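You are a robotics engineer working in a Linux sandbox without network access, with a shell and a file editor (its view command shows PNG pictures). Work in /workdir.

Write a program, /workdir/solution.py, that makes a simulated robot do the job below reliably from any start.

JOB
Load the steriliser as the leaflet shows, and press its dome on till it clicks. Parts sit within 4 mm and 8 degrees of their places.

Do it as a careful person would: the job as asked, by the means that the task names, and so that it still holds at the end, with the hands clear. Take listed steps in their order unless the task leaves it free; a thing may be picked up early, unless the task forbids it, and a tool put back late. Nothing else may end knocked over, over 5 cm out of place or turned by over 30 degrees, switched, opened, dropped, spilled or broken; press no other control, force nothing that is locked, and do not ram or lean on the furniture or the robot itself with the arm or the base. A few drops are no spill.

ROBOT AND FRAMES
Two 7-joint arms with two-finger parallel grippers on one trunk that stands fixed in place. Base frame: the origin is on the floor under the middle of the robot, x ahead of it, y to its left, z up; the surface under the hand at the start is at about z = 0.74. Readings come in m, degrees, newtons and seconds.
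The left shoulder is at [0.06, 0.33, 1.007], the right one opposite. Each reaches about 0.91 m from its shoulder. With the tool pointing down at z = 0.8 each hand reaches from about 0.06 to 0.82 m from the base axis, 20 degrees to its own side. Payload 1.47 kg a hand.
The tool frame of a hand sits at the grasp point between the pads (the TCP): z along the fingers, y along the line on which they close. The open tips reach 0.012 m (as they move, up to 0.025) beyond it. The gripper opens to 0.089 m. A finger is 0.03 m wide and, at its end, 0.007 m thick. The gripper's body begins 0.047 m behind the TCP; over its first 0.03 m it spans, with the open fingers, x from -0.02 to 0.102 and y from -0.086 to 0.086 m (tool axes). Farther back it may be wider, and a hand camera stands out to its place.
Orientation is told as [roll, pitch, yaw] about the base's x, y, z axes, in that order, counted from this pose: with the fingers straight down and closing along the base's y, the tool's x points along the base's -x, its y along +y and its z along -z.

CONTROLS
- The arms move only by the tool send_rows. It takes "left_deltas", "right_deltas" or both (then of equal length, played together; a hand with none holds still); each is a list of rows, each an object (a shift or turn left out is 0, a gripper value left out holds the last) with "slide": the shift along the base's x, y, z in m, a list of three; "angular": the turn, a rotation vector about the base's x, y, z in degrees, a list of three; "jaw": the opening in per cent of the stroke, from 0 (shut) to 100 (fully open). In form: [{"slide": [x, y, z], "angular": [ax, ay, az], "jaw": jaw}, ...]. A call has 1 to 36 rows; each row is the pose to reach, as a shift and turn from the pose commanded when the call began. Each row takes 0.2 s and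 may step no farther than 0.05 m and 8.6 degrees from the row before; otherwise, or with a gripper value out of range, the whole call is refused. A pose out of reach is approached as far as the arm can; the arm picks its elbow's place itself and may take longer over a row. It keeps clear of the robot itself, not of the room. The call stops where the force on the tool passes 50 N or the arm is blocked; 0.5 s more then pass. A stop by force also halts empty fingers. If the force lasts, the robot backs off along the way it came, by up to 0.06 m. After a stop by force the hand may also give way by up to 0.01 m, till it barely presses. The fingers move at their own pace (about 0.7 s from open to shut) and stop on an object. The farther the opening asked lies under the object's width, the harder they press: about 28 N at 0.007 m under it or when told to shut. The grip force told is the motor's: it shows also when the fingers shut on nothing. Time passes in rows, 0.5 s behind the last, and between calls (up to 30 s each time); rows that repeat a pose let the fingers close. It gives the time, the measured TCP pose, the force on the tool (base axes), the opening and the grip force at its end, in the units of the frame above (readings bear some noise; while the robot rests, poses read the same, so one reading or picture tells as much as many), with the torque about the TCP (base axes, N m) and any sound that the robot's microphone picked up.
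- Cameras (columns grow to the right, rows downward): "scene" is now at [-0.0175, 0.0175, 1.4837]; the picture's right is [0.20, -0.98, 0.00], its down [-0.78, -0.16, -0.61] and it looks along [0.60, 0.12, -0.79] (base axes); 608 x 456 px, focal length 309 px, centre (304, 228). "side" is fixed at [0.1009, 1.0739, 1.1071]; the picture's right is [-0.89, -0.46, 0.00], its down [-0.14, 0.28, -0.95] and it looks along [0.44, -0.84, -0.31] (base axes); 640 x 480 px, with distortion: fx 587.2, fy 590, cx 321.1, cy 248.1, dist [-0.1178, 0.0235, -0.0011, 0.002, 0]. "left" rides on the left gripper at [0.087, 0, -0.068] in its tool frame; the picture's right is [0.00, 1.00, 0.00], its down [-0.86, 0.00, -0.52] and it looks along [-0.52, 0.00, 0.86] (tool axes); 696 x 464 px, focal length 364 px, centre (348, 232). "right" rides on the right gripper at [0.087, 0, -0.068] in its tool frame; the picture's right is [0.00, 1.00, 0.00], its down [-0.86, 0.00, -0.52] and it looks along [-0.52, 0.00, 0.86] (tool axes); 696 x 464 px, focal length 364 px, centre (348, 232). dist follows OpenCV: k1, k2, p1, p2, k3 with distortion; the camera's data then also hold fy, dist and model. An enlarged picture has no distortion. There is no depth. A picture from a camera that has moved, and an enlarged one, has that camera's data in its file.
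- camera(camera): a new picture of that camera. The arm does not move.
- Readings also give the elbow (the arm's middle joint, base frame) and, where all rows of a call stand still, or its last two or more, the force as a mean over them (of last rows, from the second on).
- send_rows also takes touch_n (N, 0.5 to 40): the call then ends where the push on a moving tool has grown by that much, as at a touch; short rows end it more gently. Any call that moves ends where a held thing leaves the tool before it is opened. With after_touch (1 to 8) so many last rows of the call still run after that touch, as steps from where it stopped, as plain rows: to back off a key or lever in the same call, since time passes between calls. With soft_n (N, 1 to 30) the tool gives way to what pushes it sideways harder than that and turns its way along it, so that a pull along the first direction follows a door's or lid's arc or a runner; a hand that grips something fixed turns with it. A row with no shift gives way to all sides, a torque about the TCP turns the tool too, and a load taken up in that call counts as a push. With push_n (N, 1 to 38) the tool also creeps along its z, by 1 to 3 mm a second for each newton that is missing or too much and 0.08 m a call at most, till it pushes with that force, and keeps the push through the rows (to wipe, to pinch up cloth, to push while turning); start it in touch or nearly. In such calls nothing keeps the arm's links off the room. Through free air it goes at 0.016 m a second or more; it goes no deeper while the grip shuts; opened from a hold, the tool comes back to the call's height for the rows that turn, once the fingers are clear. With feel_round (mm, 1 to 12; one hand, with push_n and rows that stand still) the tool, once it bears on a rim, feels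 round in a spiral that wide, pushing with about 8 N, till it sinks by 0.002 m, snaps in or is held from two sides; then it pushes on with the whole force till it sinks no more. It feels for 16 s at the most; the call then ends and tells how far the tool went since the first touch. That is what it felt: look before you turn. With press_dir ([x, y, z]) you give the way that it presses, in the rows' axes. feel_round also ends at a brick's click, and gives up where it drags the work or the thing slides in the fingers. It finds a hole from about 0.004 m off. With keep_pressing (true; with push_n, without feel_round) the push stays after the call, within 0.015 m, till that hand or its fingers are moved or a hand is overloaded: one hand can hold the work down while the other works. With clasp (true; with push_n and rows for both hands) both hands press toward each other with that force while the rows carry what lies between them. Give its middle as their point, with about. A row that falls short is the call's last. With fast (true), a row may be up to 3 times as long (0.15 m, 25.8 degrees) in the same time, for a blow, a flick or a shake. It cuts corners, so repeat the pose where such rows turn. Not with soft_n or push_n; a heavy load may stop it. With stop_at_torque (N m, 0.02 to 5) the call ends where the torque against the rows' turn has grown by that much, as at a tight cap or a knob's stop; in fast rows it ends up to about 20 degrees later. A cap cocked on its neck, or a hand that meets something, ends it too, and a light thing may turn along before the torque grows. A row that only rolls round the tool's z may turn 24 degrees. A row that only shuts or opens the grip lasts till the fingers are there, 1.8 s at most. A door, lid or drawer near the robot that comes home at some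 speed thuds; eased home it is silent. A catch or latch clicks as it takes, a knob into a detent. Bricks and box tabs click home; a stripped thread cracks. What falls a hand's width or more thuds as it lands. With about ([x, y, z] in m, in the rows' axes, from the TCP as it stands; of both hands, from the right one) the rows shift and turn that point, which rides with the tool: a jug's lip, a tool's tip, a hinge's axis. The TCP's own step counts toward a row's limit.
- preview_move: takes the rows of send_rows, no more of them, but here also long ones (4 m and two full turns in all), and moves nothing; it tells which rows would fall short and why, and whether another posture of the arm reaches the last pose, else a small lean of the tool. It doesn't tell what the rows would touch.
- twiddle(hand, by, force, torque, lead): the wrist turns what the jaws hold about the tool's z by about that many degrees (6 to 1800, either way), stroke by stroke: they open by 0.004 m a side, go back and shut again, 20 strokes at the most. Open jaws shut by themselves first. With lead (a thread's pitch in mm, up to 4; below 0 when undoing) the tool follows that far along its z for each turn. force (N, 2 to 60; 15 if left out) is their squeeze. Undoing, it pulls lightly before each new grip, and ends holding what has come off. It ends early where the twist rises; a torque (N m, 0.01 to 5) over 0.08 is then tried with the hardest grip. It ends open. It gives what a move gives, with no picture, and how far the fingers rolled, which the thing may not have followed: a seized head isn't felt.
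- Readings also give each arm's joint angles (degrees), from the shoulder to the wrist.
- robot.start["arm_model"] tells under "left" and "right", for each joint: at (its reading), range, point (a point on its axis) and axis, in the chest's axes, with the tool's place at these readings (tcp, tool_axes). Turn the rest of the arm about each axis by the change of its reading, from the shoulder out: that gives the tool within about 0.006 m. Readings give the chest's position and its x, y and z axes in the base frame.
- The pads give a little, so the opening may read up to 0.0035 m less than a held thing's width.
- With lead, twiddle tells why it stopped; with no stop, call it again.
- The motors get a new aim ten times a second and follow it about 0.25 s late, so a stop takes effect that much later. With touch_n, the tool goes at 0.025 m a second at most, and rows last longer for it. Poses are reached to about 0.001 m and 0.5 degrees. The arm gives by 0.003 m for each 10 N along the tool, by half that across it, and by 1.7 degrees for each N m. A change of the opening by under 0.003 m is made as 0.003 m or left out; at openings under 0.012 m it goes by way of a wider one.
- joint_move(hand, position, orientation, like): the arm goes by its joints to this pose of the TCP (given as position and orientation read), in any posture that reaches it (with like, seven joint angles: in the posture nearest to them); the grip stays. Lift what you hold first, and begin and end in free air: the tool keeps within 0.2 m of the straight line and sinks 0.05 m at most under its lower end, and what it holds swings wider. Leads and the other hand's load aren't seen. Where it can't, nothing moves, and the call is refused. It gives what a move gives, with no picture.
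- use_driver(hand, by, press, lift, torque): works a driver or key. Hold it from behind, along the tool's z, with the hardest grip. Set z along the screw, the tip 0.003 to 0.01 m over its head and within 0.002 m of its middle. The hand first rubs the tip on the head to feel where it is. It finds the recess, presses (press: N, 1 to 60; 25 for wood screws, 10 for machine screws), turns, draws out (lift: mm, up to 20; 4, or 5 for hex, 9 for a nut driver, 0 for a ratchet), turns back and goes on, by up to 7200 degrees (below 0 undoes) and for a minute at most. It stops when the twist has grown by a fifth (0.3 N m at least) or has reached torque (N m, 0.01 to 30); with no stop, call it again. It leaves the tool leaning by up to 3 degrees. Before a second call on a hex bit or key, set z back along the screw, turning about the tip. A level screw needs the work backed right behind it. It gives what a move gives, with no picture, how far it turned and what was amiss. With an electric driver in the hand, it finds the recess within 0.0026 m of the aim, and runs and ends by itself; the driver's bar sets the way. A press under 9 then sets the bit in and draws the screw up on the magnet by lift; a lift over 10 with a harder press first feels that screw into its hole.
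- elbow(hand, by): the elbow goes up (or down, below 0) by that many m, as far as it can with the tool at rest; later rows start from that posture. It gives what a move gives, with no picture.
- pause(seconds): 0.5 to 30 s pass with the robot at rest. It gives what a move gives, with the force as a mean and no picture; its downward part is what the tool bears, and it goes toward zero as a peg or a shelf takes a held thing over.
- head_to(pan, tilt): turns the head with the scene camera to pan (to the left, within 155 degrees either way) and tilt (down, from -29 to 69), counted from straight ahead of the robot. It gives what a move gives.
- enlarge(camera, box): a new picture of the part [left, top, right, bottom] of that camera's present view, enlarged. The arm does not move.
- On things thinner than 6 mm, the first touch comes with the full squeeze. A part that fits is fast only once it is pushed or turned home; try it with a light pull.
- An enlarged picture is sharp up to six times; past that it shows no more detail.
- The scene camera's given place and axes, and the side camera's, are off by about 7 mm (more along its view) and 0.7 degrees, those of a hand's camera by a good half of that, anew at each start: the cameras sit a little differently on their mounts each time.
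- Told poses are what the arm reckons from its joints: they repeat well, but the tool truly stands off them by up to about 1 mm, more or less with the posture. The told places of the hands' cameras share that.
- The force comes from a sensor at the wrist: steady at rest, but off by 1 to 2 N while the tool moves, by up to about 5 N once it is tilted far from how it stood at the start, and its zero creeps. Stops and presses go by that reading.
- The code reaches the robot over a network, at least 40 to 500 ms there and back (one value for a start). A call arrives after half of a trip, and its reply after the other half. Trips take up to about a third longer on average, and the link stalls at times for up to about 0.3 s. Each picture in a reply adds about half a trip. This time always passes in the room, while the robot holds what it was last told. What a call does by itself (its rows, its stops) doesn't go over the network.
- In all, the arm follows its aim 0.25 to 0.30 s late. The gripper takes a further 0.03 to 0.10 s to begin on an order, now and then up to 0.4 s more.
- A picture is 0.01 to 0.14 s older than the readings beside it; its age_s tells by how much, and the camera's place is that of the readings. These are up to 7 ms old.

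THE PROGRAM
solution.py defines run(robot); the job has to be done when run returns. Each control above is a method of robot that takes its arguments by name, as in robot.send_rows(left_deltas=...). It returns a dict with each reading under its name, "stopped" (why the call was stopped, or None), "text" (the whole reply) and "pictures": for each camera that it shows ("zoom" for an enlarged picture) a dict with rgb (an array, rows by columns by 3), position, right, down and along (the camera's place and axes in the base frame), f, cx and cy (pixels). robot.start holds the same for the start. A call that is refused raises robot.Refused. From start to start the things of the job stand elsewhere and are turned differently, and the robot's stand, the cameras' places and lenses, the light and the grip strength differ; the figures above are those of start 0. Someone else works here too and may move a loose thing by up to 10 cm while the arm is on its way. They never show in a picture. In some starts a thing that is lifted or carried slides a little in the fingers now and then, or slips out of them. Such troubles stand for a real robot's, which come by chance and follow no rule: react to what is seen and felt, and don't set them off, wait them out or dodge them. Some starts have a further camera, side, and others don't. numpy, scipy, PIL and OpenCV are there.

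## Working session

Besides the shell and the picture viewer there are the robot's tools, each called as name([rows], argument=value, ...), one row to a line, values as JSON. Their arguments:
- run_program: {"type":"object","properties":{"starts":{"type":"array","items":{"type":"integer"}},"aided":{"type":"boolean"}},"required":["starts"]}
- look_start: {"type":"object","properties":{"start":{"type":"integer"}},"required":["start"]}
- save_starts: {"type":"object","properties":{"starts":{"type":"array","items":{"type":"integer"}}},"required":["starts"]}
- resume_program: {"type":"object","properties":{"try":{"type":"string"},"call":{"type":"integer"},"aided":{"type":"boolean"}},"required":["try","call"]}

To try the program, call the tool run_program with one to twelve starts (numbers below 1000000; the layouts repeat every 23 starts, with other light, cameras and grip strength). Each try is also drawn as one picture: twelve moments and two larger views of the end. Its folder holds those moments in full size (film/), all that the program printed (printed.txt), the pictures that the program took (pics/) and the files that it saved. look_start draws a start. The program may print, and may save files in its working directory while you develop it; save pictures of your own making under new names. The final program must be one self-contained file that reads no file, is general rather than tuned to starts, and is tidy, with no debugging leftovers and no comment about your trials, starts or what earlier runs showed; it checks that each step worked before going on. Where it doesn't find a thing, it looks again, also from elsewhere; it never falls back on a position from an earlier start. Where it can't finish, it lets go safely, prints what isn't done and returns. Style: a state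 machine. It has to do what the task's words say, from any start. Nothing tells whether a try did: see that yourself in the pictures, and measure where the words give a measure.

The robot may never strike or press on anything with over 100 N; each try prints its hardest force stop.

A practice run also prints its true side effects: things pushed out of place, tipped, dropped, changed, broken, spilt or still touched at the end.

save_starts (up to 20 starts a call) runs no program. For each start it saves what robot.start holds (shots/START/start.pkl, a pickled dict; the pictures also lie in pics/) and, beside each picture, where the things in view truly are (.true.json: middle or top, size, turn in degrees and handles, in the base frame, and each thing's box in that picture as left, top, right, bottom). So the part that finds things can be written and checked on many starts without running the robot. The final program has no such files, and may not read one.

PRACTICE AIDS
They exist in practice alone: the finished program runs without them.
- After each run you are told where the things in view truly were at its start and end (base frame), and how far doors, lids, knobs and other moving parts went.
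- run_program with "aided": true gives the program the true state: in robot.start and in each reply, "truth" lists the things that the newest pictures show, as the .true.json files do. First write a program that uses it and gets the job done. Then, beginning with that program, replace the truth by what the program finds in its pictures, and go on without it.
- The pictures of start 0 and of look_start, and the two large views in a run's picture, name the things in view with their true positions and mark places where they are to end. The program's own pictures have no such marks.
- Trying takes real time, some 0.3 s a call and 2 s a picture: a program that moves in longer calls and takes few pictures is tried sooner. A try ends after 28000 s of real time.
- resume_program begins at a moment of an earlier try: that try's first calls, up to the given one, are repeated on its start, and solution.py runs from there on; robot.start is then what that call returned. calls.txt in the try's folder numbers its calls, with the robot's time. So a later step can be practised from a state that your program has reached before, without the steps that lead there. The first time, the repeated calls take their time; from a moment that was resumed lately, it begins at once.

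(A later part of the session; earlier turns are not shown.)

```bash
cd /workdir && cat src/60_job.py; cat tools/brief.sh tools/log.sh tools/sub.py; ls tools runs
```

```text
# ---------------------------------------------------------------- the job

class State(Enum):
    SURVEY = auto()
    SEARCH = auto()
    CALIBRATE = auto()
    PLAN = auto()
    APPROACH = auto()
    GRASP = auto()
    CARRY = auto()
    SET_DOWN = auto()
    CHECK = auto()
    INSPECT = auto()
    PRESS = auto()
    RECOVER = auto()
    SET_ASIDE = auto()
    FINISH = auto()


# Where each hand's camera looks first: x, y and the side (degrees) it looks from.
FIRST_LOOKS = {"right": [(0.58, -0.15, 100), (0.7, -0.17, 10), (0.56, -0.15, -80)],
               "left": [(0.58, 0.38, -100), (0.6, 0.38, -10), (0.6, 0.42, 80)]}
FURTHER_LOOKS = [(0.5, 0.5), (0.5, -0.15), (0.5, 0.2), (0.78, 0), (0.76, 0.45), (0.6, -0.45)]
HOVER = 0.075
MOST_STEPS, MOST_MISHAPS, MOST_PRESSES = 400, 25, 3


class Job:
    def __init__(self, robot):
        self.arms = self.left, self.right = Arm(robot, "left"), Arm(robot, "right")
        self.arm, self.scene = self.right, Scene()
        self.move, self.first_views, self.shunned = None, [], []
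        self.searches = self.presses = 0
        self.step, self.clicked = None, False

    def run(self):
        state, mishaps = State.SURVEY, 0
        for _ in range(MOST_STEPS):
            if state is State.FINISH or mishaps > MOST_MISHAPS:
                break
            try:
                state = getattr(self, state.name.lower())()
            except Interrupted as reason:
                print(f"{state.name.lower()} interrupted: {reason}")
                state, mishaps = State.RECOVER, mishaps + 1
        self.finish()

    # Helpers.

    def park(self, arm, terrain):
        if np.linalg.norm(arm.tool.p - arm.parking.p) > 0.02:
            self.arm = arm
            arm.travel(arm.parking, terrain)

    def take_turn(self, arm, terrain):
        """Only one arm is over the table at a time."""
        self.park(self.right if arm is self.left else self.left, terrain)
        self.arm = arm

    def look_round(self, target, sides, distance, terrain, arm=None):
        """Pictures of the target from these sides (degrees from straight beyond it), by the nearer arm if none is given."""
        arm = arm or min(self.arms, key=lambda arm: np.linalg.norm(target - arm.shoulder))
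        self.take_turn(arm, terrain)
        views = []
        for side in sorted(sides, reverse=bool(arm.joints[6] < 0)):
            if pose := viewpoint(arm, terrain, target, bearing(target - arm.shoulder) + side * DEGREE, distance):
                arm.travel(pose, terrain)
                arm.set_jaw(STROKE)
                views.append(arm.look())
        return views

    def planner(self, part):
        return Planner(part, self.scene.things + self.scene.lost, self.shunned)

    def measure_held(self, view):
        """Finds how the part lies in the fingers: it can slide and swing only between the pads."""
        move = self.move
        if not move.arm.holds(move.grip):
            raise Interrupted("the part has left the fingers")
        squash = np.eye(3)
        if move.grip.soft:
            across, flattening = move.held.R[1], 1 - move.arm.width / move.grip.width
            bulge = np.cross(across, UP)
            squash = np.eye(3) - flattening * (np.outer(across, across) - 0.3 * np.outer(bulge, bulge))
        fits, expected = [], view.tool * move.held
        for angle, slide in product((0, -14, 14, -28, 28), (0, -9, 9)):
            start = expected.turned(angle * DEGREE * view.tool.R[:, 1], expected.apply(move.grip.middle)).moved(slide * MM * UP)
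            part = Thing(move.part.kind, start, squash)
            fits.append((adjust({part: Guess(start, (3, 0.5, 3), (0.5, 4, 0.5), view.tool.R)}, [view], WIDE)[part], part.pose))
            if fits[0][0] > 1.2 * part.kind.least_share:
                break
        share, pose = max(fits, key=lambda fit: fit[0])
        if share >= move.part.kind.least_share:
            move.held = view.tool.inverse() * pose
        elif not move.rest:
            raise Interrupted("the part cannot be made out in the fingers")

    def placing_pose(self, planner, goal):
        move = self.move
        merits, tools = planner.places(move.arm, move.grip, move.held.inverse()[None], goal)
        return merits[0], tools[0]

    # The states.

    def survey(self):
        """Looks over the table from high up and finds the things."""
        scene, unknown = self.scene, Terrain([], floor=1.01)
        views = [arm.look() for arm in self.arms]
        for self.arm in (self.right, self.left):
            arm = self.arm
            for x, y, side in sorted(FIRST_LOOKS[arm.side], key=lambda look: look[2] * np.sign(arm.joints[6])):
                arm.travel(viewpoint(arm, unknown, np.array([x, y, TABLE]), side * DEGREE, 0.46), unknown)
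                views.append(arm.look())
            if arm is self.right:
                self.park(arm, unknown)
        search = Search(scene.habits, views)
        rough = search.find([rack_kind, base_kind], [TABLE]) + search.find([dome_kind] + 3 * [collar_kind, teat_kind], [TABLE])
        scene.calibrate(rough, views, (12,) + WIDE, by_holes=False)
        scene.find_missing(views)
        self.first_views = views
        return State.SEARCH

    def search(self):
        """Looks for what is missing: where it was last, then over the rest of the table."""
        scene = self.scene
        targets = [thing.middle for thing in scene.lost[:1]] * 2 + [np.array([x, y, TABLE]) for x, y in FURTHER_LOOKS]
        if not scene.missing():
            self.searches = 0
        elif self.searches < len(targets):
            sides, distance = ((-60, 50, 130), 0.42) if self.searches else ((-110, 0, 110), 0.33)
            self.searches += 1
            views = self.look_round(targets[self.searches - 1], sides, distance, scene.terrain(TABLE + 0.16))
            scene.review(views)
            scene.find_missing(views)
            return State.SEARCH
        if not scene.things:
            return State.FINISH
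        return State.CALIBRATE if scene.table is None else State.PLAN

    def calibrate(self):
        """Takes close pictures with each hand, which settle how its camera is mounted."""
        scene, views = self.scene, self.first_views
        terrain = scene.terrain()
        for arm, kinds in ((self.left, [rack_kind]), (self.right, [collar_kind, teat_kind])):
            if middles := [thing.middle for thing in scene.things if thing.kind in kinds]:
                target = min(middles, key=lambda middle: np.linalg.norm(middle - arm.shoulder))
                views = views + self.look_round(target, (-90, 90), 0.22, terrain, arm)
        scene.calibrate(scene.things, views, NEAR, by_holes=True)
        for thing in scene.things:
            if thing.kind not in FIXTURES:
                measure(thing, views, NEAR, scene.besides(thing))
        scene.note_table()
        return State.PLAN

    def plan(self):
        """Chooses the next move: the best of a part to its seat, or else one to a better place on the table."""
        scene = self.scene
        kind = next(iter(scene.undone()), None)
        if self.step and kind is not self.step:
            return State.INSPECT
        if kind is None:
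            return State.FINISH if self.clicked or self.presses >= MOST_PRESSES else State.PRESS
        planners = [self.planner(part) for part in scene.all_of(kind) if not scene.is_seated(part)]
        move = None
        for seat in scene.empty_seats(kind):
            move = best_of(planner.best_move(self.arms, seat) for planner in planners)
            for planner in planners:
                if not move or move.merit < Planner.GOOD:
                    to_beat = -np.inf if not move else move.merit + 3 * (not move.rest)
                    move = planner.relay(self.arms, scene.free_spots(planner.part, planner.without), seat, to_beat) or move
            if move:
                self.move = move
                return State.APPROACH
        return State.FINISH

    def approach(self):
        """Goes over the part and looks whether it and its neighbours are where they were."""
        move, scene = self.move, self.scene
        arm, part = move.arm, move.part
        terrain = scene.terrain()
        self.take_turn(arm, terrain)
        arm.travel(move.pick, terrain, over=HOVER)
        arm.set_jaw(max(move.opening, 0.06))
        before, view = Thing(part.kind, part.pose), arm.look()
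        if not scene.confirm(part, [view]):
            scene.lose(part)
        if not scene.review([view], but=part) or part in scene.lost:
            return State.SEARCH
        if np.linalg.norm(part.middle - before.middle) > 3 * MM:
            return State.PLAN
        move.pick = move.pick.turned(swing(before.pose.axis, part.pose.axis), before.middle).moved(part.middle - before.middle)
        return State.GRASP

    def grasp(self):
        move = self.move
        arm, grip = move.arm, move.grip
        self.shunned.append(move.pick)
        arm.set_jaw(move.opening)
        arm.settle(move.pick.moved(HOVER * UP))
        if arm.glide(move.pick, step=0.005, touch=5):
            raise Interrupted("the fingers met something on the way down")
        arm.settle(move.pick)
        arm.set_jaw(grip.squeezed)
        if not arm.holds(grip):
            raise Interrupted("the fingers did not close on the part")
        self.shunned.pop()
        move.held = arm.tool.inverse() * move.part.pose
        move.held = move.held.moved([0, -move.held.apply(grip.middle)[1], 0])
        arm.glide(arm.tool.moved(0.05 * UP), step=0.015)
        return State.CARRY

    def carry(self):
        """Brings the part over its goal, and measures it there against what it is to go on."""
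        move, scene = self.move, self.scene
        arm, part = move.arm, move.part
        planner = self.planner(part)
        self.measure_held(arm.look())
        merit, place = self.placing_pose(planner, move.goal)
        if not np.isfinite(merit):
            move.mishaps += 1
            return State.SET_ASIDE if move.mishaps < 6 else State.FINISH
        goal = place * move.held
        rise = 0.02 - planner.without.gap(goal.apply(part.kind.shape.skin))
        arm.travel(place, planner.without, max(rise, 0.04), move.held.apply(part.kind.shape.surface(0.01)))
        view = arm.look()
        self.measure_held(view)
        part.pose = view.tool * move.held
        if not move.rest and part.kind in PLACES:
            rack = scene.all_of(rack_kind)[0]
            before = rack.pose
            if scene.confirm(rack, [view], NEAR):
                goal = rack.pose * before.inverse() * goal
        move.goal = goal
        return State.SET_DOWN

    def set_down(self):
        move = self.move
        arm, part = move.arm, move.part
        place = move.goal * move.held.inverse()
        arm.settle(place.moved((arm.tool.p[2] - place.p[2]) * UP))
        early = 20 * MM if move.rest else 4 * MM
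        if arm.glide(place.moved(early * UP), step=0.004, touch=8 if move.grip.soft else 5):
            raise Interrupted("the part met something on the way down")
        arm.glide(place.moved(-(2 if move.rest else 1) * MM * UP), step=0.001, touch=3)
        part.pose, move.held, self.step = move.rest or arm.tool * move.held, None, part.kind
        arm.set_jaw(move.grip.width + Planner.RELEASE)
        arm.glide(arm.tool.moved(HOVER * UP), step=0.015)
        return State.CHECK

    def check(self):
        """Looks whether the part stayed where it was let go."""
        arm, part = self.move.arm, self.move.part
        arm.set_jaw(STROKE)
        if part.kind in PLACES and not self.scene.confirm(part, [arm.look()]):
            self.scene.lose(part)
        return State.SEARCH

    def inspect(self):
        """Looks at the steriliser from three sides when a step is done."""
        scene = self.scene
        for base in scene.all_of(base_kind):
            closed = dome_kind not in scene.undone()
            target = base.pose.apply((0.12 if closed else 0.04) * UP)
            scene.inspect(self.look_round(target, (-110, 0, 110), 0.27, scene.terrain()))
        self.step = None
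        return State.SEARCH

    def press(self):
        """Presses on the dome's knob with shut fingers, harder step by step, till it clicks."""
        scene = self.scene
        self.presses += 1
        terrain, top = scene.terrain(), scene.all_of(dome_kind)[0].pose.apply(DOME.height * UP)
        azimuth, lean = grid(np.arange(0, 360, 15) * DEGREE, np.arange(0, 41, 5) * DEGREE, [0]).T[:2]
        R = attitude(azimuth, 0.0, lean)
        edge = np.column_stack([-PAD_HALF * np.minimum(lean / (5 * DEGREE), 1), 0 * lean, fingertip(0.0) + 0 * lean])
        tools = Pose(top - dot(R, edge[:, None]), R)
        strains = np.array([arm.postures(tools, 0.05)[1] + lean / (10 * DEGREE) for arm in self.arms])
        side, best = np.unravel_index(np.argmin(strains), strains.shape)
        arm, touch = self.arms[side], tools[best]
        self.take_turn(arm, terrain)
        arm.set_jaw(0.0)
        arm.travel(touch, terrain, over=0.025)
        arm.settle(touch.moved(0.025 * UP))
        clicks, unloaded = arm.clicks, arm.force[2]
        if not arm.glide(touch.moved(-0.012 * UP), step=0.002, touch=3):
            scene.lose(scene.all_of(dome_kind)[0])
            raise Interrupted("the dome's knob is not there")
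        for _ in range(30):
            if arm.clicks > clicks or arm.force[2] - unloaded > 45:
                break
            arm.glide(arm.tool.moved(-2 * MM * UP), step=0.001)
        self.clicked, self.step = arm.clicks > clicks, dome_kind
        arm.glide(touch.moved(0.05 * UP))
        return State.PLAN

    def recover(self):
        """After a mishap: tries again with a part that is still held, else lets go, backs off and looks anew."""
        arm, move, scene = self.arm, self.move, self.scene
        if move and move.held:
            arm.wait()
            if arm.holds(move.grip):
                move.mishaps += 1
                arm.glide(arm.tool.moved(0.04 * UP))
                return State.CARRY if move.mishaps < 3 else State.SET_ASIDE if move.mishaps < 6 else State.FINISH
            move.part.pose, move.held = Pose.flat(*(arm.tool * move.held).p[:2], TABLE), None
        if move and arm is move.arm and arm.width < move.opening:
            arm.set_jaw(move.opening)
        arm.glide(arm.tool.moved(0.06 * UP))
        if move and move.part in scene.things and not scene.is_seated(move.part):
            scene.lose(move.part)
        self.searches = 0
        return State.SEARCH if self.first_views else State.SURVEY

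    def set_aside(self):
        """Finds a place on the table for a part that cannot go to its goal as it is held."""
        move = self.move
        planner = self.planner(move.part)
        rests = list(planner.rests(self.scene.free_spots(move.part, planner.without)))
        if not rests:
            return State.FINISH
        merits = [self.placing_pose(planner, goal)[0] - 0.1 * rest.tilt for goal, rest in rests]
        move.goal, move.rest = rests[np.argmax(merits)]
        return State.CARRY

    def finish(self):
        """Lets go of what is still held, takes the hands clear and tells what is not done."""
        move = self.move
        try:
            if move and move.held:
                move.arm.glide(move.arm.tool.moved((TABLE - move.arm.tool.p[2]) * UP), step=0.005, touch=4)
                move.part.pose = move.arm.tool * move.held
                move.arm.set_jaw(move.opening)
                move.arm.glide(move.arm.tool.moved(HOVER * UP))
            for arm in sorted(self.arms, key=lambda arm: arm is not self.arm):
                self.park(arm, self.scene.terrain())
        except Interrupted as reason:
            print(f"the hands could not be taken clear: {reason}")
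        undone = [f"{kind.name} not in place" for kind in self.scene.undone()] + ["dome not clicked home"] * (not self.clicked)
        print("Not done: " + ", ".join(undone) if undone else "Done: the steriliser is loaded and its dome has clicked.")


def run(robot):
    Job(robot).run()
#!/bin/bash
# usage: tools/brief.sh start -> condensed log
/workdir/tools/log.sh $1 | grep -E '^MOVE|interrupted|TRUTH|LOST|FOUND|heard|leant|^END|WATCH|Done|Not done|Error|^  File|SET_ASIDE| off[0-9]' | sed -E 's/; the commanded pose is now the measured one//; s/merit //; s/ +/ /g' | cut -c1-${2:-190}
#!/bin/bash
# usage: tools/log.sh start  -> newest printed.txt of that start without blank lines
d=$(ls -d /workdir/runs/*_start$1 | tail -1); grep -v '^$' $d/printed.txt
def sub(path, old, new, count=1):
    s=open(path).read(); assert old in s, (path, old); open(path,'w').write(s.replace(old,new,count))
runs:
002_start0
003_start0
004_start0
005_start5
006_start4
007_start1
007_start12
007_start15
007_start2
007_start4
007_start6
007_start9
008_start0
008_start1
009_start0
010_start0
010_start1
011_start0
011_start1
012_start0
013_start0
013_start1
014_start0
015_start0
015_start2
015_start6

tools:
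brief.sh
calib0.py
chroma.py
dbg_b.py
dbg_b2.py
dbg_h.py
dbg_t.py
dbg_t2.py
dbg_v.py
list_starts.py
log.sh
mont.py
rect.py
sub.py
test_plan.py
test_survey.py
```

```bash
cd /workdir && nproc && free -g | head -2 && ls runs/015_start6/pics | grep png | sed -n 40,75p | tr '\n' ' '; echo; ls runs/015_start0/pics | grep png | sed -n 25,50p | tr '\n' ' '; echo; tools/log.sh 6 | grep -n -A25 'INSPECT #188' | cut -c1-200; cat tools/test_survey.py; cat tools/mont.py
```

```text
2
               total        used        free      shared  buff/cache   available
Mem:               3           0           3           0           0           3
1034_left.png 1038_left.png 1040_left.png 1042_left.png 1046_left.png 1050_left.png 1052_left.png 1054_left.png 1057_left.png 1061_left.png 1063_left.png 1065_left.png 1068_left.png 1072_left.png 1074_left.png 1076_left.png 1079_left.png 1083_left.png 1085_left.png 1087_left.png 1090_left.png 1095_left.png 1097_left.png 1099_left.png 1102_left.png 1106_left.png 1108_left.png 110_left.png 1110_left.png 1113_left.png 1117_left.png 1119_left.png 1121_left.png 114_left.png 121_left.png 125_left.png 
081_left.png 091_left.png 097_left.png 103_left.png 109_left.png 118_left.png 124_left.png 133_left.png 144_right.png 146_right.png 149_right.png 155_left.png 162_left.png 168_left.png 173_left.png 178_left.png 185_left.png 189_left.png 194_left.png 197_left.png 200_left.png 203_left.png 205_left.png 208_left.png 211_left.png 221_left.png 
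82:INSPECT #188 t303
83-    fit#196 collar e[0.6 0.1 2.1] T1/0 moved[0.3 -0.4 1.1] 1.1deg s0.43
84-    fit#196 collar e[0.6 0.1 2.5] T0/0 moved[0.0 -0.1 0.4] 0.0deg s0.39
85-    LOST collar e[0.3 0.5 1.0] T0/0 [0.683 0.214 0.773]
86-    fit#196 collar e[0.8 0.7 1.3] T1/0 moved[0.2 0.2 0.9] 0.8deg s0.38
87-    fit#196 collar e[0.8 0.7 1.4] T0/0 moved[-0.0 -0.0 0.0] 0.0deg s0.41
88-    LOST collar e[0.5 0.6 0.4] T0/0 [0.584 0.131 0.772]
89-    fit#196 collar e[0.9 0.3 1.9] T3/0 moved[-0.2 -0.3 1.5] 2.6deg s0.41
90-    fit#196 collar e[1.0 0.3 1.5] T0/0 moved[0.1 0.0 -0.3] 0.0deg s0.41
91-    LOST collar e[1.2 0.6 0.4] T0/0 [0.671 0.085 0.772]
92-    rack off0.8 T0; teat off1.2 T0; teat off1.0 T0; teat off1.1 T0
93-SEARCH #196 t317
94-    TRUTH#198 collar is at [0.67, 0.084, 0.772] T0
95-    TRUTH#198 collar is at [0.683, 0.213, 0.772] T0
96-    TRUTH#198 collar is at [0.583, 0.13, 0.772] T0
97-    fit#202 collar e[0.7 0.2 0.9] T6/0 moved[-0.2 0.2 0.4] 6.2deg s0.37
98-    fit#202 collar e[0.7 0.1 1.7] T0/0 moved[-0.0 -0.2 0.9] 0.0deg s0.38
99-    fit#202 collar e[0.9 0.8 1.1] T3/0 moved[0.2 0.0 0.6] 2.6deg s0.39
100-    fit#202 collar e[0.8 0.8 1.2] T0/0 moved[-0.0 -0.0 0.0] 0.0deg s0.40
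101-    fit#202 collar e[0.9 0.9 1.1] T3/0 moved[0.3 0.3 0.7] 2.9deg s0.35
102-    fit#202 collar e[0.8 0.7 1.4] T0/0 moved[-0.0 -0.1 0.3] 0.0deg s0.36
103-    fit#202 collar e[0.7 0.2 0.9] T6/0 moved[-0.2 0.2 0.4] 6.2deg s0.37
104-    fit#202 collar e[0.7 0.1 1.7] T0/0 moved[-0.0 -0.2 0.9] 0.0deg s0.38
105-    fit#202 collar e[0.9 0.8 1.1] T3/0 moved[0.2 0.0 0.6] 2.6deg s0.39
106-    fit#202 collar e[0.8 0.8 1.2] T0/0 moved[-0.0 -0.0 0.0] 0.0deg s0.40
107-    fit#202 collar e[0.7 0.1 1.8] T7/0 moved[-0.5 -0.5 1.4] 7.5deg s0.36
import sys,pickle,glob,time
for f in sorted(glob.glob('src/[123]*.py')): exec(open(f).read())
DOWN=np.diag([-1.,1,-1])
def tool_of(l,h): return Pose(np.array(l[h+'_position']),Rotation.from_euler('xyz',l[h+'_orientation'],degrees=True).as_matrix()@DOWN)
def draw(view,things):
    im=np.clip(view.image*85,0,255).astype(np.uint8)[...,::-1].copy(); im[~view.open]//=2
    for t in things:
        if isinstance(t.kind.shape,Block): pts=np.concatenate([p.apply(b.surface(0.02)) for b,p in t.bodies()])
        else:
            pts=t.pose.apply(t.kind.shape.edges(t.pose.local(view.camera.p))[0])
            if t.kind is rack_kind: pts=t.pose.apply(np.r_[RACK_HOLES,STATION_SPOTS[[5,7]]+34*MM*UP])
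            if t.kind is bottle_kind: pts=np.r_[pts,t.pose.apply(16.5*MM*heading(np.arange(0,6.3,.3)))]
        pts=pts[view.camera.local(pts)[:,2]>0.02]
        for u,v in view.project(pts):
            if 0<=u<view.width-1 and 0<=v<view.height-1: im[int(round(v)),int(round(u))]=(0,255,255) if t.kind is not rack_kind else (0,0,255)
    return im
def report(things,truth):
    out=[]
    for t in things:
        c=[x for x in truth if t.kind.name in x['name'].split()[-1]]
        if not c: out.append(f'{t.kind.name} {t.middle.round(3)} y{np.degrees(bearing(t.pose.R[:,0])):.0f}'); continue
        x=min(c,key=lambda x:np.linalg.norm(x['centre']-t.middle)); e=(t.middle-x['centre'])*1000
        if t.kind in(board_kind,leaflet_kind): e[2]=0
        s=f"{t.kind.name} [{e[0]:.1f} {e[1]:.1f} {e[2]:.1f}]"
        if x['tilt'] or angle_between(t.pose.axis,UP)>1: s+=f" T{angle_between(t.pose.axis,UP):.0f}/{x['tilt']}"
        if t.kind in(rack_kind,): s+=f" y{np.degrees(wrap(bearing(t.pose.R[:,0])-np.radians(x['yaw']))):.1f}"
        if t.kind in(board_kind,leaflet_kind): s+=f" y{np.degrees(wrap(bearing(t.pose.R[:,0])-np.radians(x['yaw']+90))):.1f}"
        if hasattr(t,'share'): s+=f" s{t.share:.2f}"
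        out.append(s)
    return '; '.join(out)
if __name__=='__main__':
  t0=time.time(); habits=make_habits(); print('habits',time.time()-t0)
  for s in sys.argv[1:]:
    t0=time.time(); D=pickle.load(open(f'runs/007_start{s}/views.pkl','rb')); mounts={h:Mount() for h in('left','right')}
    views=[View(v['pic'],mounts[v['hand']],tool_of(v['last'],v['hand']),v['last'][v['hand']+'_grip_width']) for v in D['views'] if v['tag']!='close']
    S=Search(habits,views)
    first=S.find([rack_kind,base_kind],supports=[TABLE])+S.find([dome_kind]+3*[collar_kind,teat_kind],supports=[TABLE]); t1=time.time()
    g=lambda:{t:Guess(stood_up(t,TABLE),(15,15,.5),(.1,.1,15)) for t in first if t.pose.axis[2]>0.8}
    adjust(g(),views,(12,)+WIDE,list(mounts.values()),by_holes=False)
    S=Search(habits,views)
    first=S.find([rack_kind,base_kind],supports=[TABLE])+S.find([dome_kind]+3*[collar_kind,teat_kind,bottle_kind]+2*[soother_kind])
    rack=[t for t in first if t.kind is rack_kind][0]; orient_rack(rack,views)
    for t in first: t.share=measure(t,views,NEAR)
    t2=time.time()
    S=Search(habits,views,first); rest=S.find([board_kind,leaflet_kind],supports=[TABLE]); t3=time.time()
    print(s,[np.r_[m.error[:3]*1000,np.degrees(m.error[3:])].round(1) for m in mounts.values()],np.round(np.diff([t0,t1,t2,t3,time.time()]),1)); print('  ',len(first+rest),report(first+rest,D['truth']))
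    ims=[draw(v,first+rest) for v in views]
    cv2.imwrite(f'tmp/s{s}.png',np.vstack([np.hstack([ims[0],ims[5]]),np.hstack(ims[6:8])]))
import sys,cv2,numpy as np
out=sys.argv[1]; cols=int(sys.argv[2]); sc=float(sys.argv[3]); fs=sys.argv[4:]
ims=[]
for f in fs:
    im=cv2.imread(f)
    if im is None: continue
    im=cv2.resize(im,None,fx=sc,fy=sc,interpolation=cv2.INTER_AREA if sc<1 else cv2.INTER_CUBIC)
    cv2.putText(im,'/'.join(f.split('/')[-3:]).replace('pics/','')[-30:],(3,14),0,0.45,(0,255,255),1)
    ims.append(im)
h=max(i.shape[0] for i in ims); w=max(i.shape[1] for i in ims)
rows=(len(ims)+cols-1)//cols
M=np.zeros((rows*h,cols*w,3),np.uint8)
for k,i in enumerate(ims):
    M[k//cols*h:k//cols*h+i.shape[0],k%cols*w:k%cols*w+i.shape[1]]=i
cv2.imwrite(out,M)
```

```bash
cd /workdir && ls runs/015_start6/pics | grep png | grep -E '^(21|22|23)[0-9]_' | tr '\n' ' '; python3 tools/mont.py tmp/m.png 2 1 runs/015_start6/pics/22[3-8]_left.png runs/015_start0/pics/155_left.png; sed -n 186,197p runs/015_start6/calls.txt | cut -c1-120; head -c 900 runs/015_start6/pics/223_left.json; ls runs/015_start6 
```

```text
212_right.png 219_right.png 223_left.png 226_left.png 228_left.png 230_left.png 232_left.png 234_left.png 236_left.png 239_left.png 186 301.8 s send_rows
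187 303.0 s send_rows
188 303.1 s camera
189 304.8 s joint_move
190 306.5 s joint_move
191 309.3 s joint_move
192 309.4 s camera
193 313.3 s joint_move
194 313.4 s camera
195 316.6 s joint_move
196 316.7 s camera
197 318.9 s joint_move
{"position": [0.5628, 0.0428, 1.0109], "right": [-0.765, 0.6441, 0.0006], "down": [0.5508, 0.6537, 0.5189], "along": [0.3338, 0.3973, -0.8549], "f": 364.1, "cx": 348.0, "cy": 232.0, "age_s": 0.051}calls.txt
film
film.png
pics
printed.txt
solution.py
```

View /workdir/tmp/m.png

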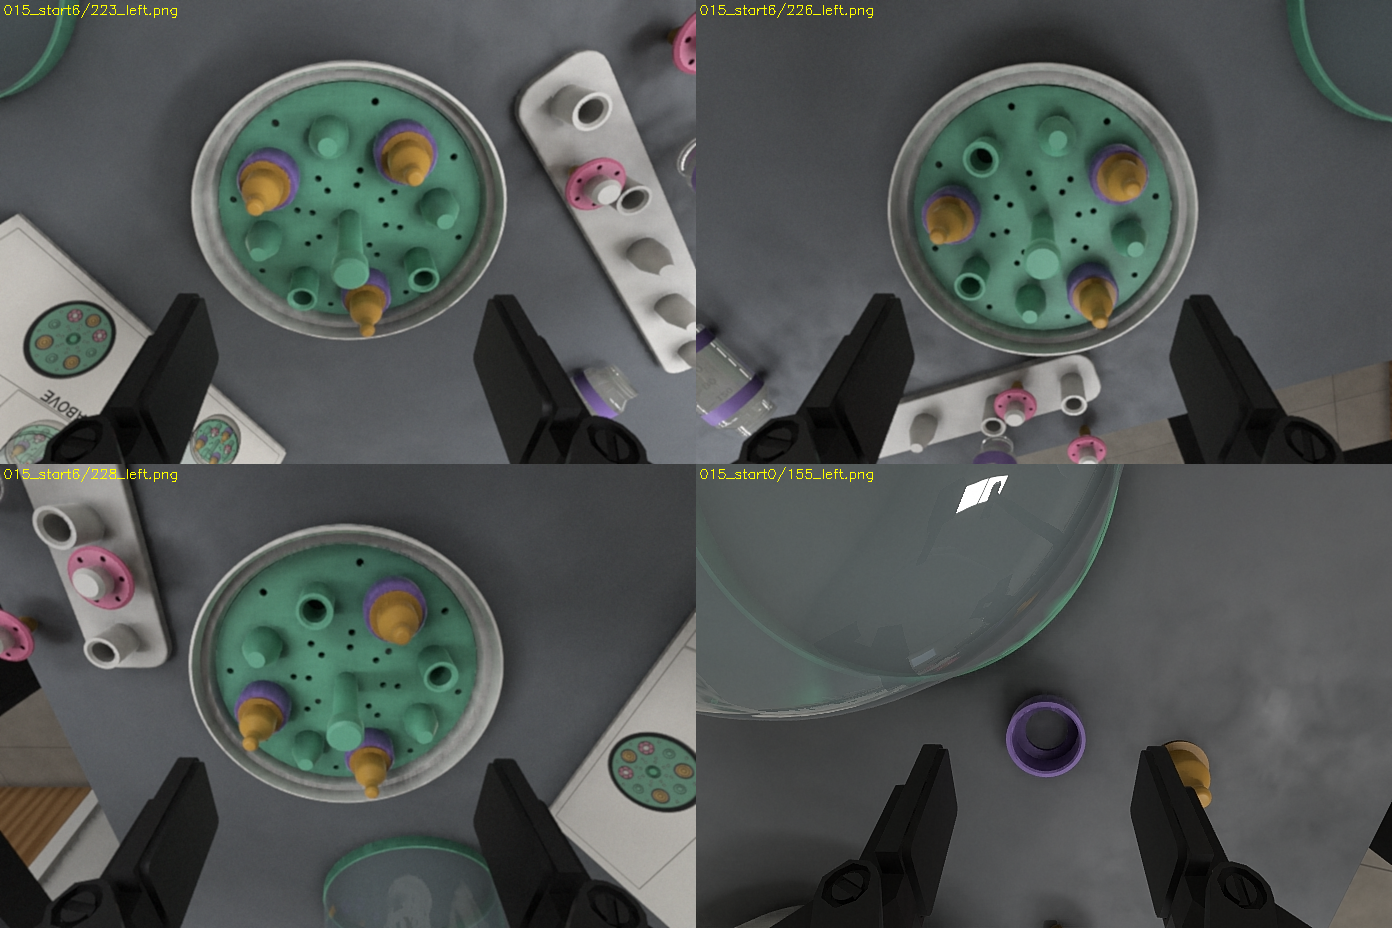

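```bash
cd /workdir && tools/log.sh 2 | awk '/MOVE.*bottle/{p=1} p' | grep -v 'fit#.*rack' | cut -c1-150 | head -75
```

```text
MOVE #332 t620 left bottle at [0.552 0.44  0.807] T0 -> [0.805 0.092 0.762] T0 merit -7.9 r24.5 open 62 att [-18.   0.  20.] cpu9.4
APPROACH #332 t620
    fit#336 bottle e[0.5 1.0 0.6] T0/0 moved[0.5 -0.4 -0.1] 0.1deg s0.51
      #339 send_ l n1 p[0.5462, 0.4417, 0.8411] w0.0464 g20.8 F[0.3, -0.1, -0.2] 
    fit#341 bottle e[-0.5 0.5 -2.8] T0/1 moved[-0.4 0.4 -3.3] 0.4deg s0.78
    fit#346 bottle e[-0.1 0.8 -4.2] T1/1 moved[-0.1 0.6 -1.0] 0.3deg s0.51
    fit#355 bottle e[0.3 -5.3 -0.9] T0/0 moved[0.8 -6.7 0.0] 0.0deg s0.09
    LOST bottle e[-0.5 1.4 -0.9] T0/0 [0.806 0.091 0.817]
SEARCH #355 t670
    TRUTH#358 bottle is at [0.806, 0.09, 0.818] T0
    FOUND ['bottle e[0.2 1.2 -0.3] T0/0[0.806 0.091 0.818]'] MISSING []
MOVE #362 t683 left bottle at [0.493 0.547 0.796] T0 -> [0.746 0.012 0.762] T0 merit -7.3 r24.5 open 62 att [ 1.  0. 20.] cpu6.2
APPROACH #362 t683
    fit#366 bottle e[0.8 1.4 0.2] T0/0 moved[0.6 -0.1 -0.1] 0.2deg s0.59
      #369 send_ l n1 p[0.49, 0.5472, 0.8317] w0.0467 g20.4 F[0.1, -0.6, 0.0] 
    fit#371 bottle e[-0.5 0.4 -4.1] T1/1 moved[-1.2 0.6 -4.2] 0.4deg s0.81
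    fit#376 bottle e[-1.3 1.1 -4.7] T0/0 moved[-0.3 -0.2 -0.9] 0.2deg s0.51
    fit#384 bottle e[0.4 0.8 -1.3] T0/0 moved[0.7 -0.1 -0.0] 0.0deg s0.12
    LOST bottle e[-0.3 0.9 -1.2] T0/0 [0.746 0.012 0.817]
SEARCH #384 t728
    TRUTH#387 bottle is at [0.746, 0.011, 0.818] T0
    FOUND ['bottle e[0.5 1.4 -0.7] T0/0[0.747 0.012 0.817]'] MISSING []
MOVE #391 t741 left bottle at [0.474 0.34  0.796] T0 -> [0.667 0.071 0.762] T0 merit -6.0 r24.5 open 62 att [10.  0. 10.] cpu3.8
APPROACH #391 t741
    fit#395 bottle e[0.5 1.0 -0.1] T0/0 moved[0.6 -0.4 -0.1] 0.1deg s0.37
      #397 send_ l n1 p[0.4745, 0.3396, 0.8325] w0.0467 g17.2 F[-0.5, -0.6, 2.3] 
    fit#399 bottle e[-1.5 0.5 -4.2] T0/0 moved[-1.8 0.8 -3.6] 0.3deg s0.72
    fit#404 bottle e[-1.4 1.5 -3.6] T0/0 moved[-0.5 0.0 -0.9] 0.2deg s0.56
    fit#412 bottle e[-0.2 0.4 -0.9] T0/0 moved[0.9 -0.5 -0.1] 0.0deg s0.20
INSPECT #412 t780
    rack off1.7 T0; teat off0.5 T0; soother off1.9 T0; soother off2.0 T0; teat off1.1 T0; bottle off1.7 T0; collar off1.3 T0; teat off0.9 T0; collar o
MOVE #418 t791 right dome at [ 0.724 -0.258  0.819] T0 -> [0.737 0.082 0.77 ] T0 merit -9.2 r18 open 49 att [23. -0. 30.] cpu2.3
APPROACH #418 t791
    fit#423 dome e[-0.2 1.6 -0.1] T0/0 moved[0.1 0.3 0.2] 0.0deg s1.00
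      #428 send_ r n1 p[0.7175, -0.2601, 0.9007] w0.0357 g27.2 F[-0.5, -0.1, 0.6] 
    fit#430 dome e[-0.2 0.8 -0.8] T1/0 moved[-0.0 0.6 -0.9] 0.7deg s1.00
    fit#434 dome e[0.2 1.0 -0.6] T1/1 moved[-0.1 -0.1 0.2] 0.4deg s0.79
      #439 send_ r n5 p[0.7318, 0.0768, 0.9332] w0.0357 g27.5 F[-0.3, -0.5, -0.7] TOUCH
INSPECT #442 t840
    rack off1.7 T0; dome off1.1 T0; teat off0.5 T0; soother off1.9 T0; soother off2.0 T0; teat off1.1 T0; bottle off1.7 T0; collar off1.3 T0; teat off
PRESS #451 t858
      #452 send_ l n1 p[0.7186, 0.1847, 0.995] w0.0 g22.9 F[-0.3, -0.9, -0.1] 
      #453 joint l n1 p[0.7432, 0.0791, 0.9823] w0.0 g22.6 F[0.1, -0.7, 0.0] 
      #454 send_ l n19 p[0.7436, 0.0801, 0.9576] w0.0 g22.5 F[-0.2, -0.6, 0.6] TOUCH
      #455 send_ l n3 p[0.7438, 0.08, 0.9576] w0.0 g21.8 F[-0.3, -0.6, 2.6] 
      #456 send_ l n3 p[0.7438, 0.0799, 0.9576] w0.0 g22.3 F[-1.1, -0.5, 4.5] 
      #457 send_ l n3 p[0.7439, 0.0799, 0.9575] w0.0 g21.9 F[-1.9, 0.0, 6.4] 
      #458 send_ l n3 p[0.7437, 0.08, 0.9575] w0.0 g22.5 F[-0.9, 0.0, 8.3] 
      #459 send_ l n3 p[0.7438, 0.0799, 0.9575] w0.0 g22.1 F[-2.0, 0.5, 10.4] 
      #460 send_ l n3 p[0.7438, 0.0799, 0.9575] w0.0 g21.9 F[-2.4, 0.8, 12.4] 
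      #461 send_ l n3 p[0.7438, 0.0799, 0.9574] w0.0 g22.0 F[-3.3, 1.1, 14.4] 
      #462 send_ l n3 p[0.7439, 0.0799, 0.9574] w0.0 g21.5 F[-4.2, 1.4, 16.4] 
      #463 send_ l n3 p[0.7445, 0.0796, 0.957] w0.0 g22.3 F[-3.8, 1.1, 17.8] 
      #464 send_ l n3 p[0.7447, 0.0796, 0.9569] w0.0 g22.2 F[-4.3, 0.6, 19.0] 
      #465 send_ l n3 p[0.7446, 0.0796, 0.9569] w0.0 g22.2 F[-3.9, 0.9, 20.5] 
      #466 send_ l n3 p[0.7446, 0.0796, 0.9569] w0.0 g22.3 F[-4.8, 1.1, 22.4] 
      #467 send_ l n3 p[0.7447, 0.0796, 0.9569] w0.0 g22.0 F[-5.9, 1.7, 24.4] 
      #468 send_ l n3 p[0.7447, 0.0796, 0.9569] w0.0 g21.9 F[-6.9, 2.1, 26.4] 
      #469 send_ l n3 p[0.7435, 0.08, 0.9562] w0.0 g21.5 F[-10.7, 4.0, 29.3]  heard: snap
      #470 send_ l n3 p[0.7426, 0.0798, 0.9787] w0.0 g22.9 F[-0.3, -0.8, 0.2] 
INSPECT #470 t893
    rack off1.7 T0; dome off0.4 T0; teat off0.5 T0; soother off1.9 T0; soother off2.0 T0; teat off1.1 T0; bottle off1.7 T0; collar off1.3 T0; teat off
FINISH #477 t905
Done: the steriliser is loaded and its dome has clicked.
END 479 911.7 cpu 93 real 894
```

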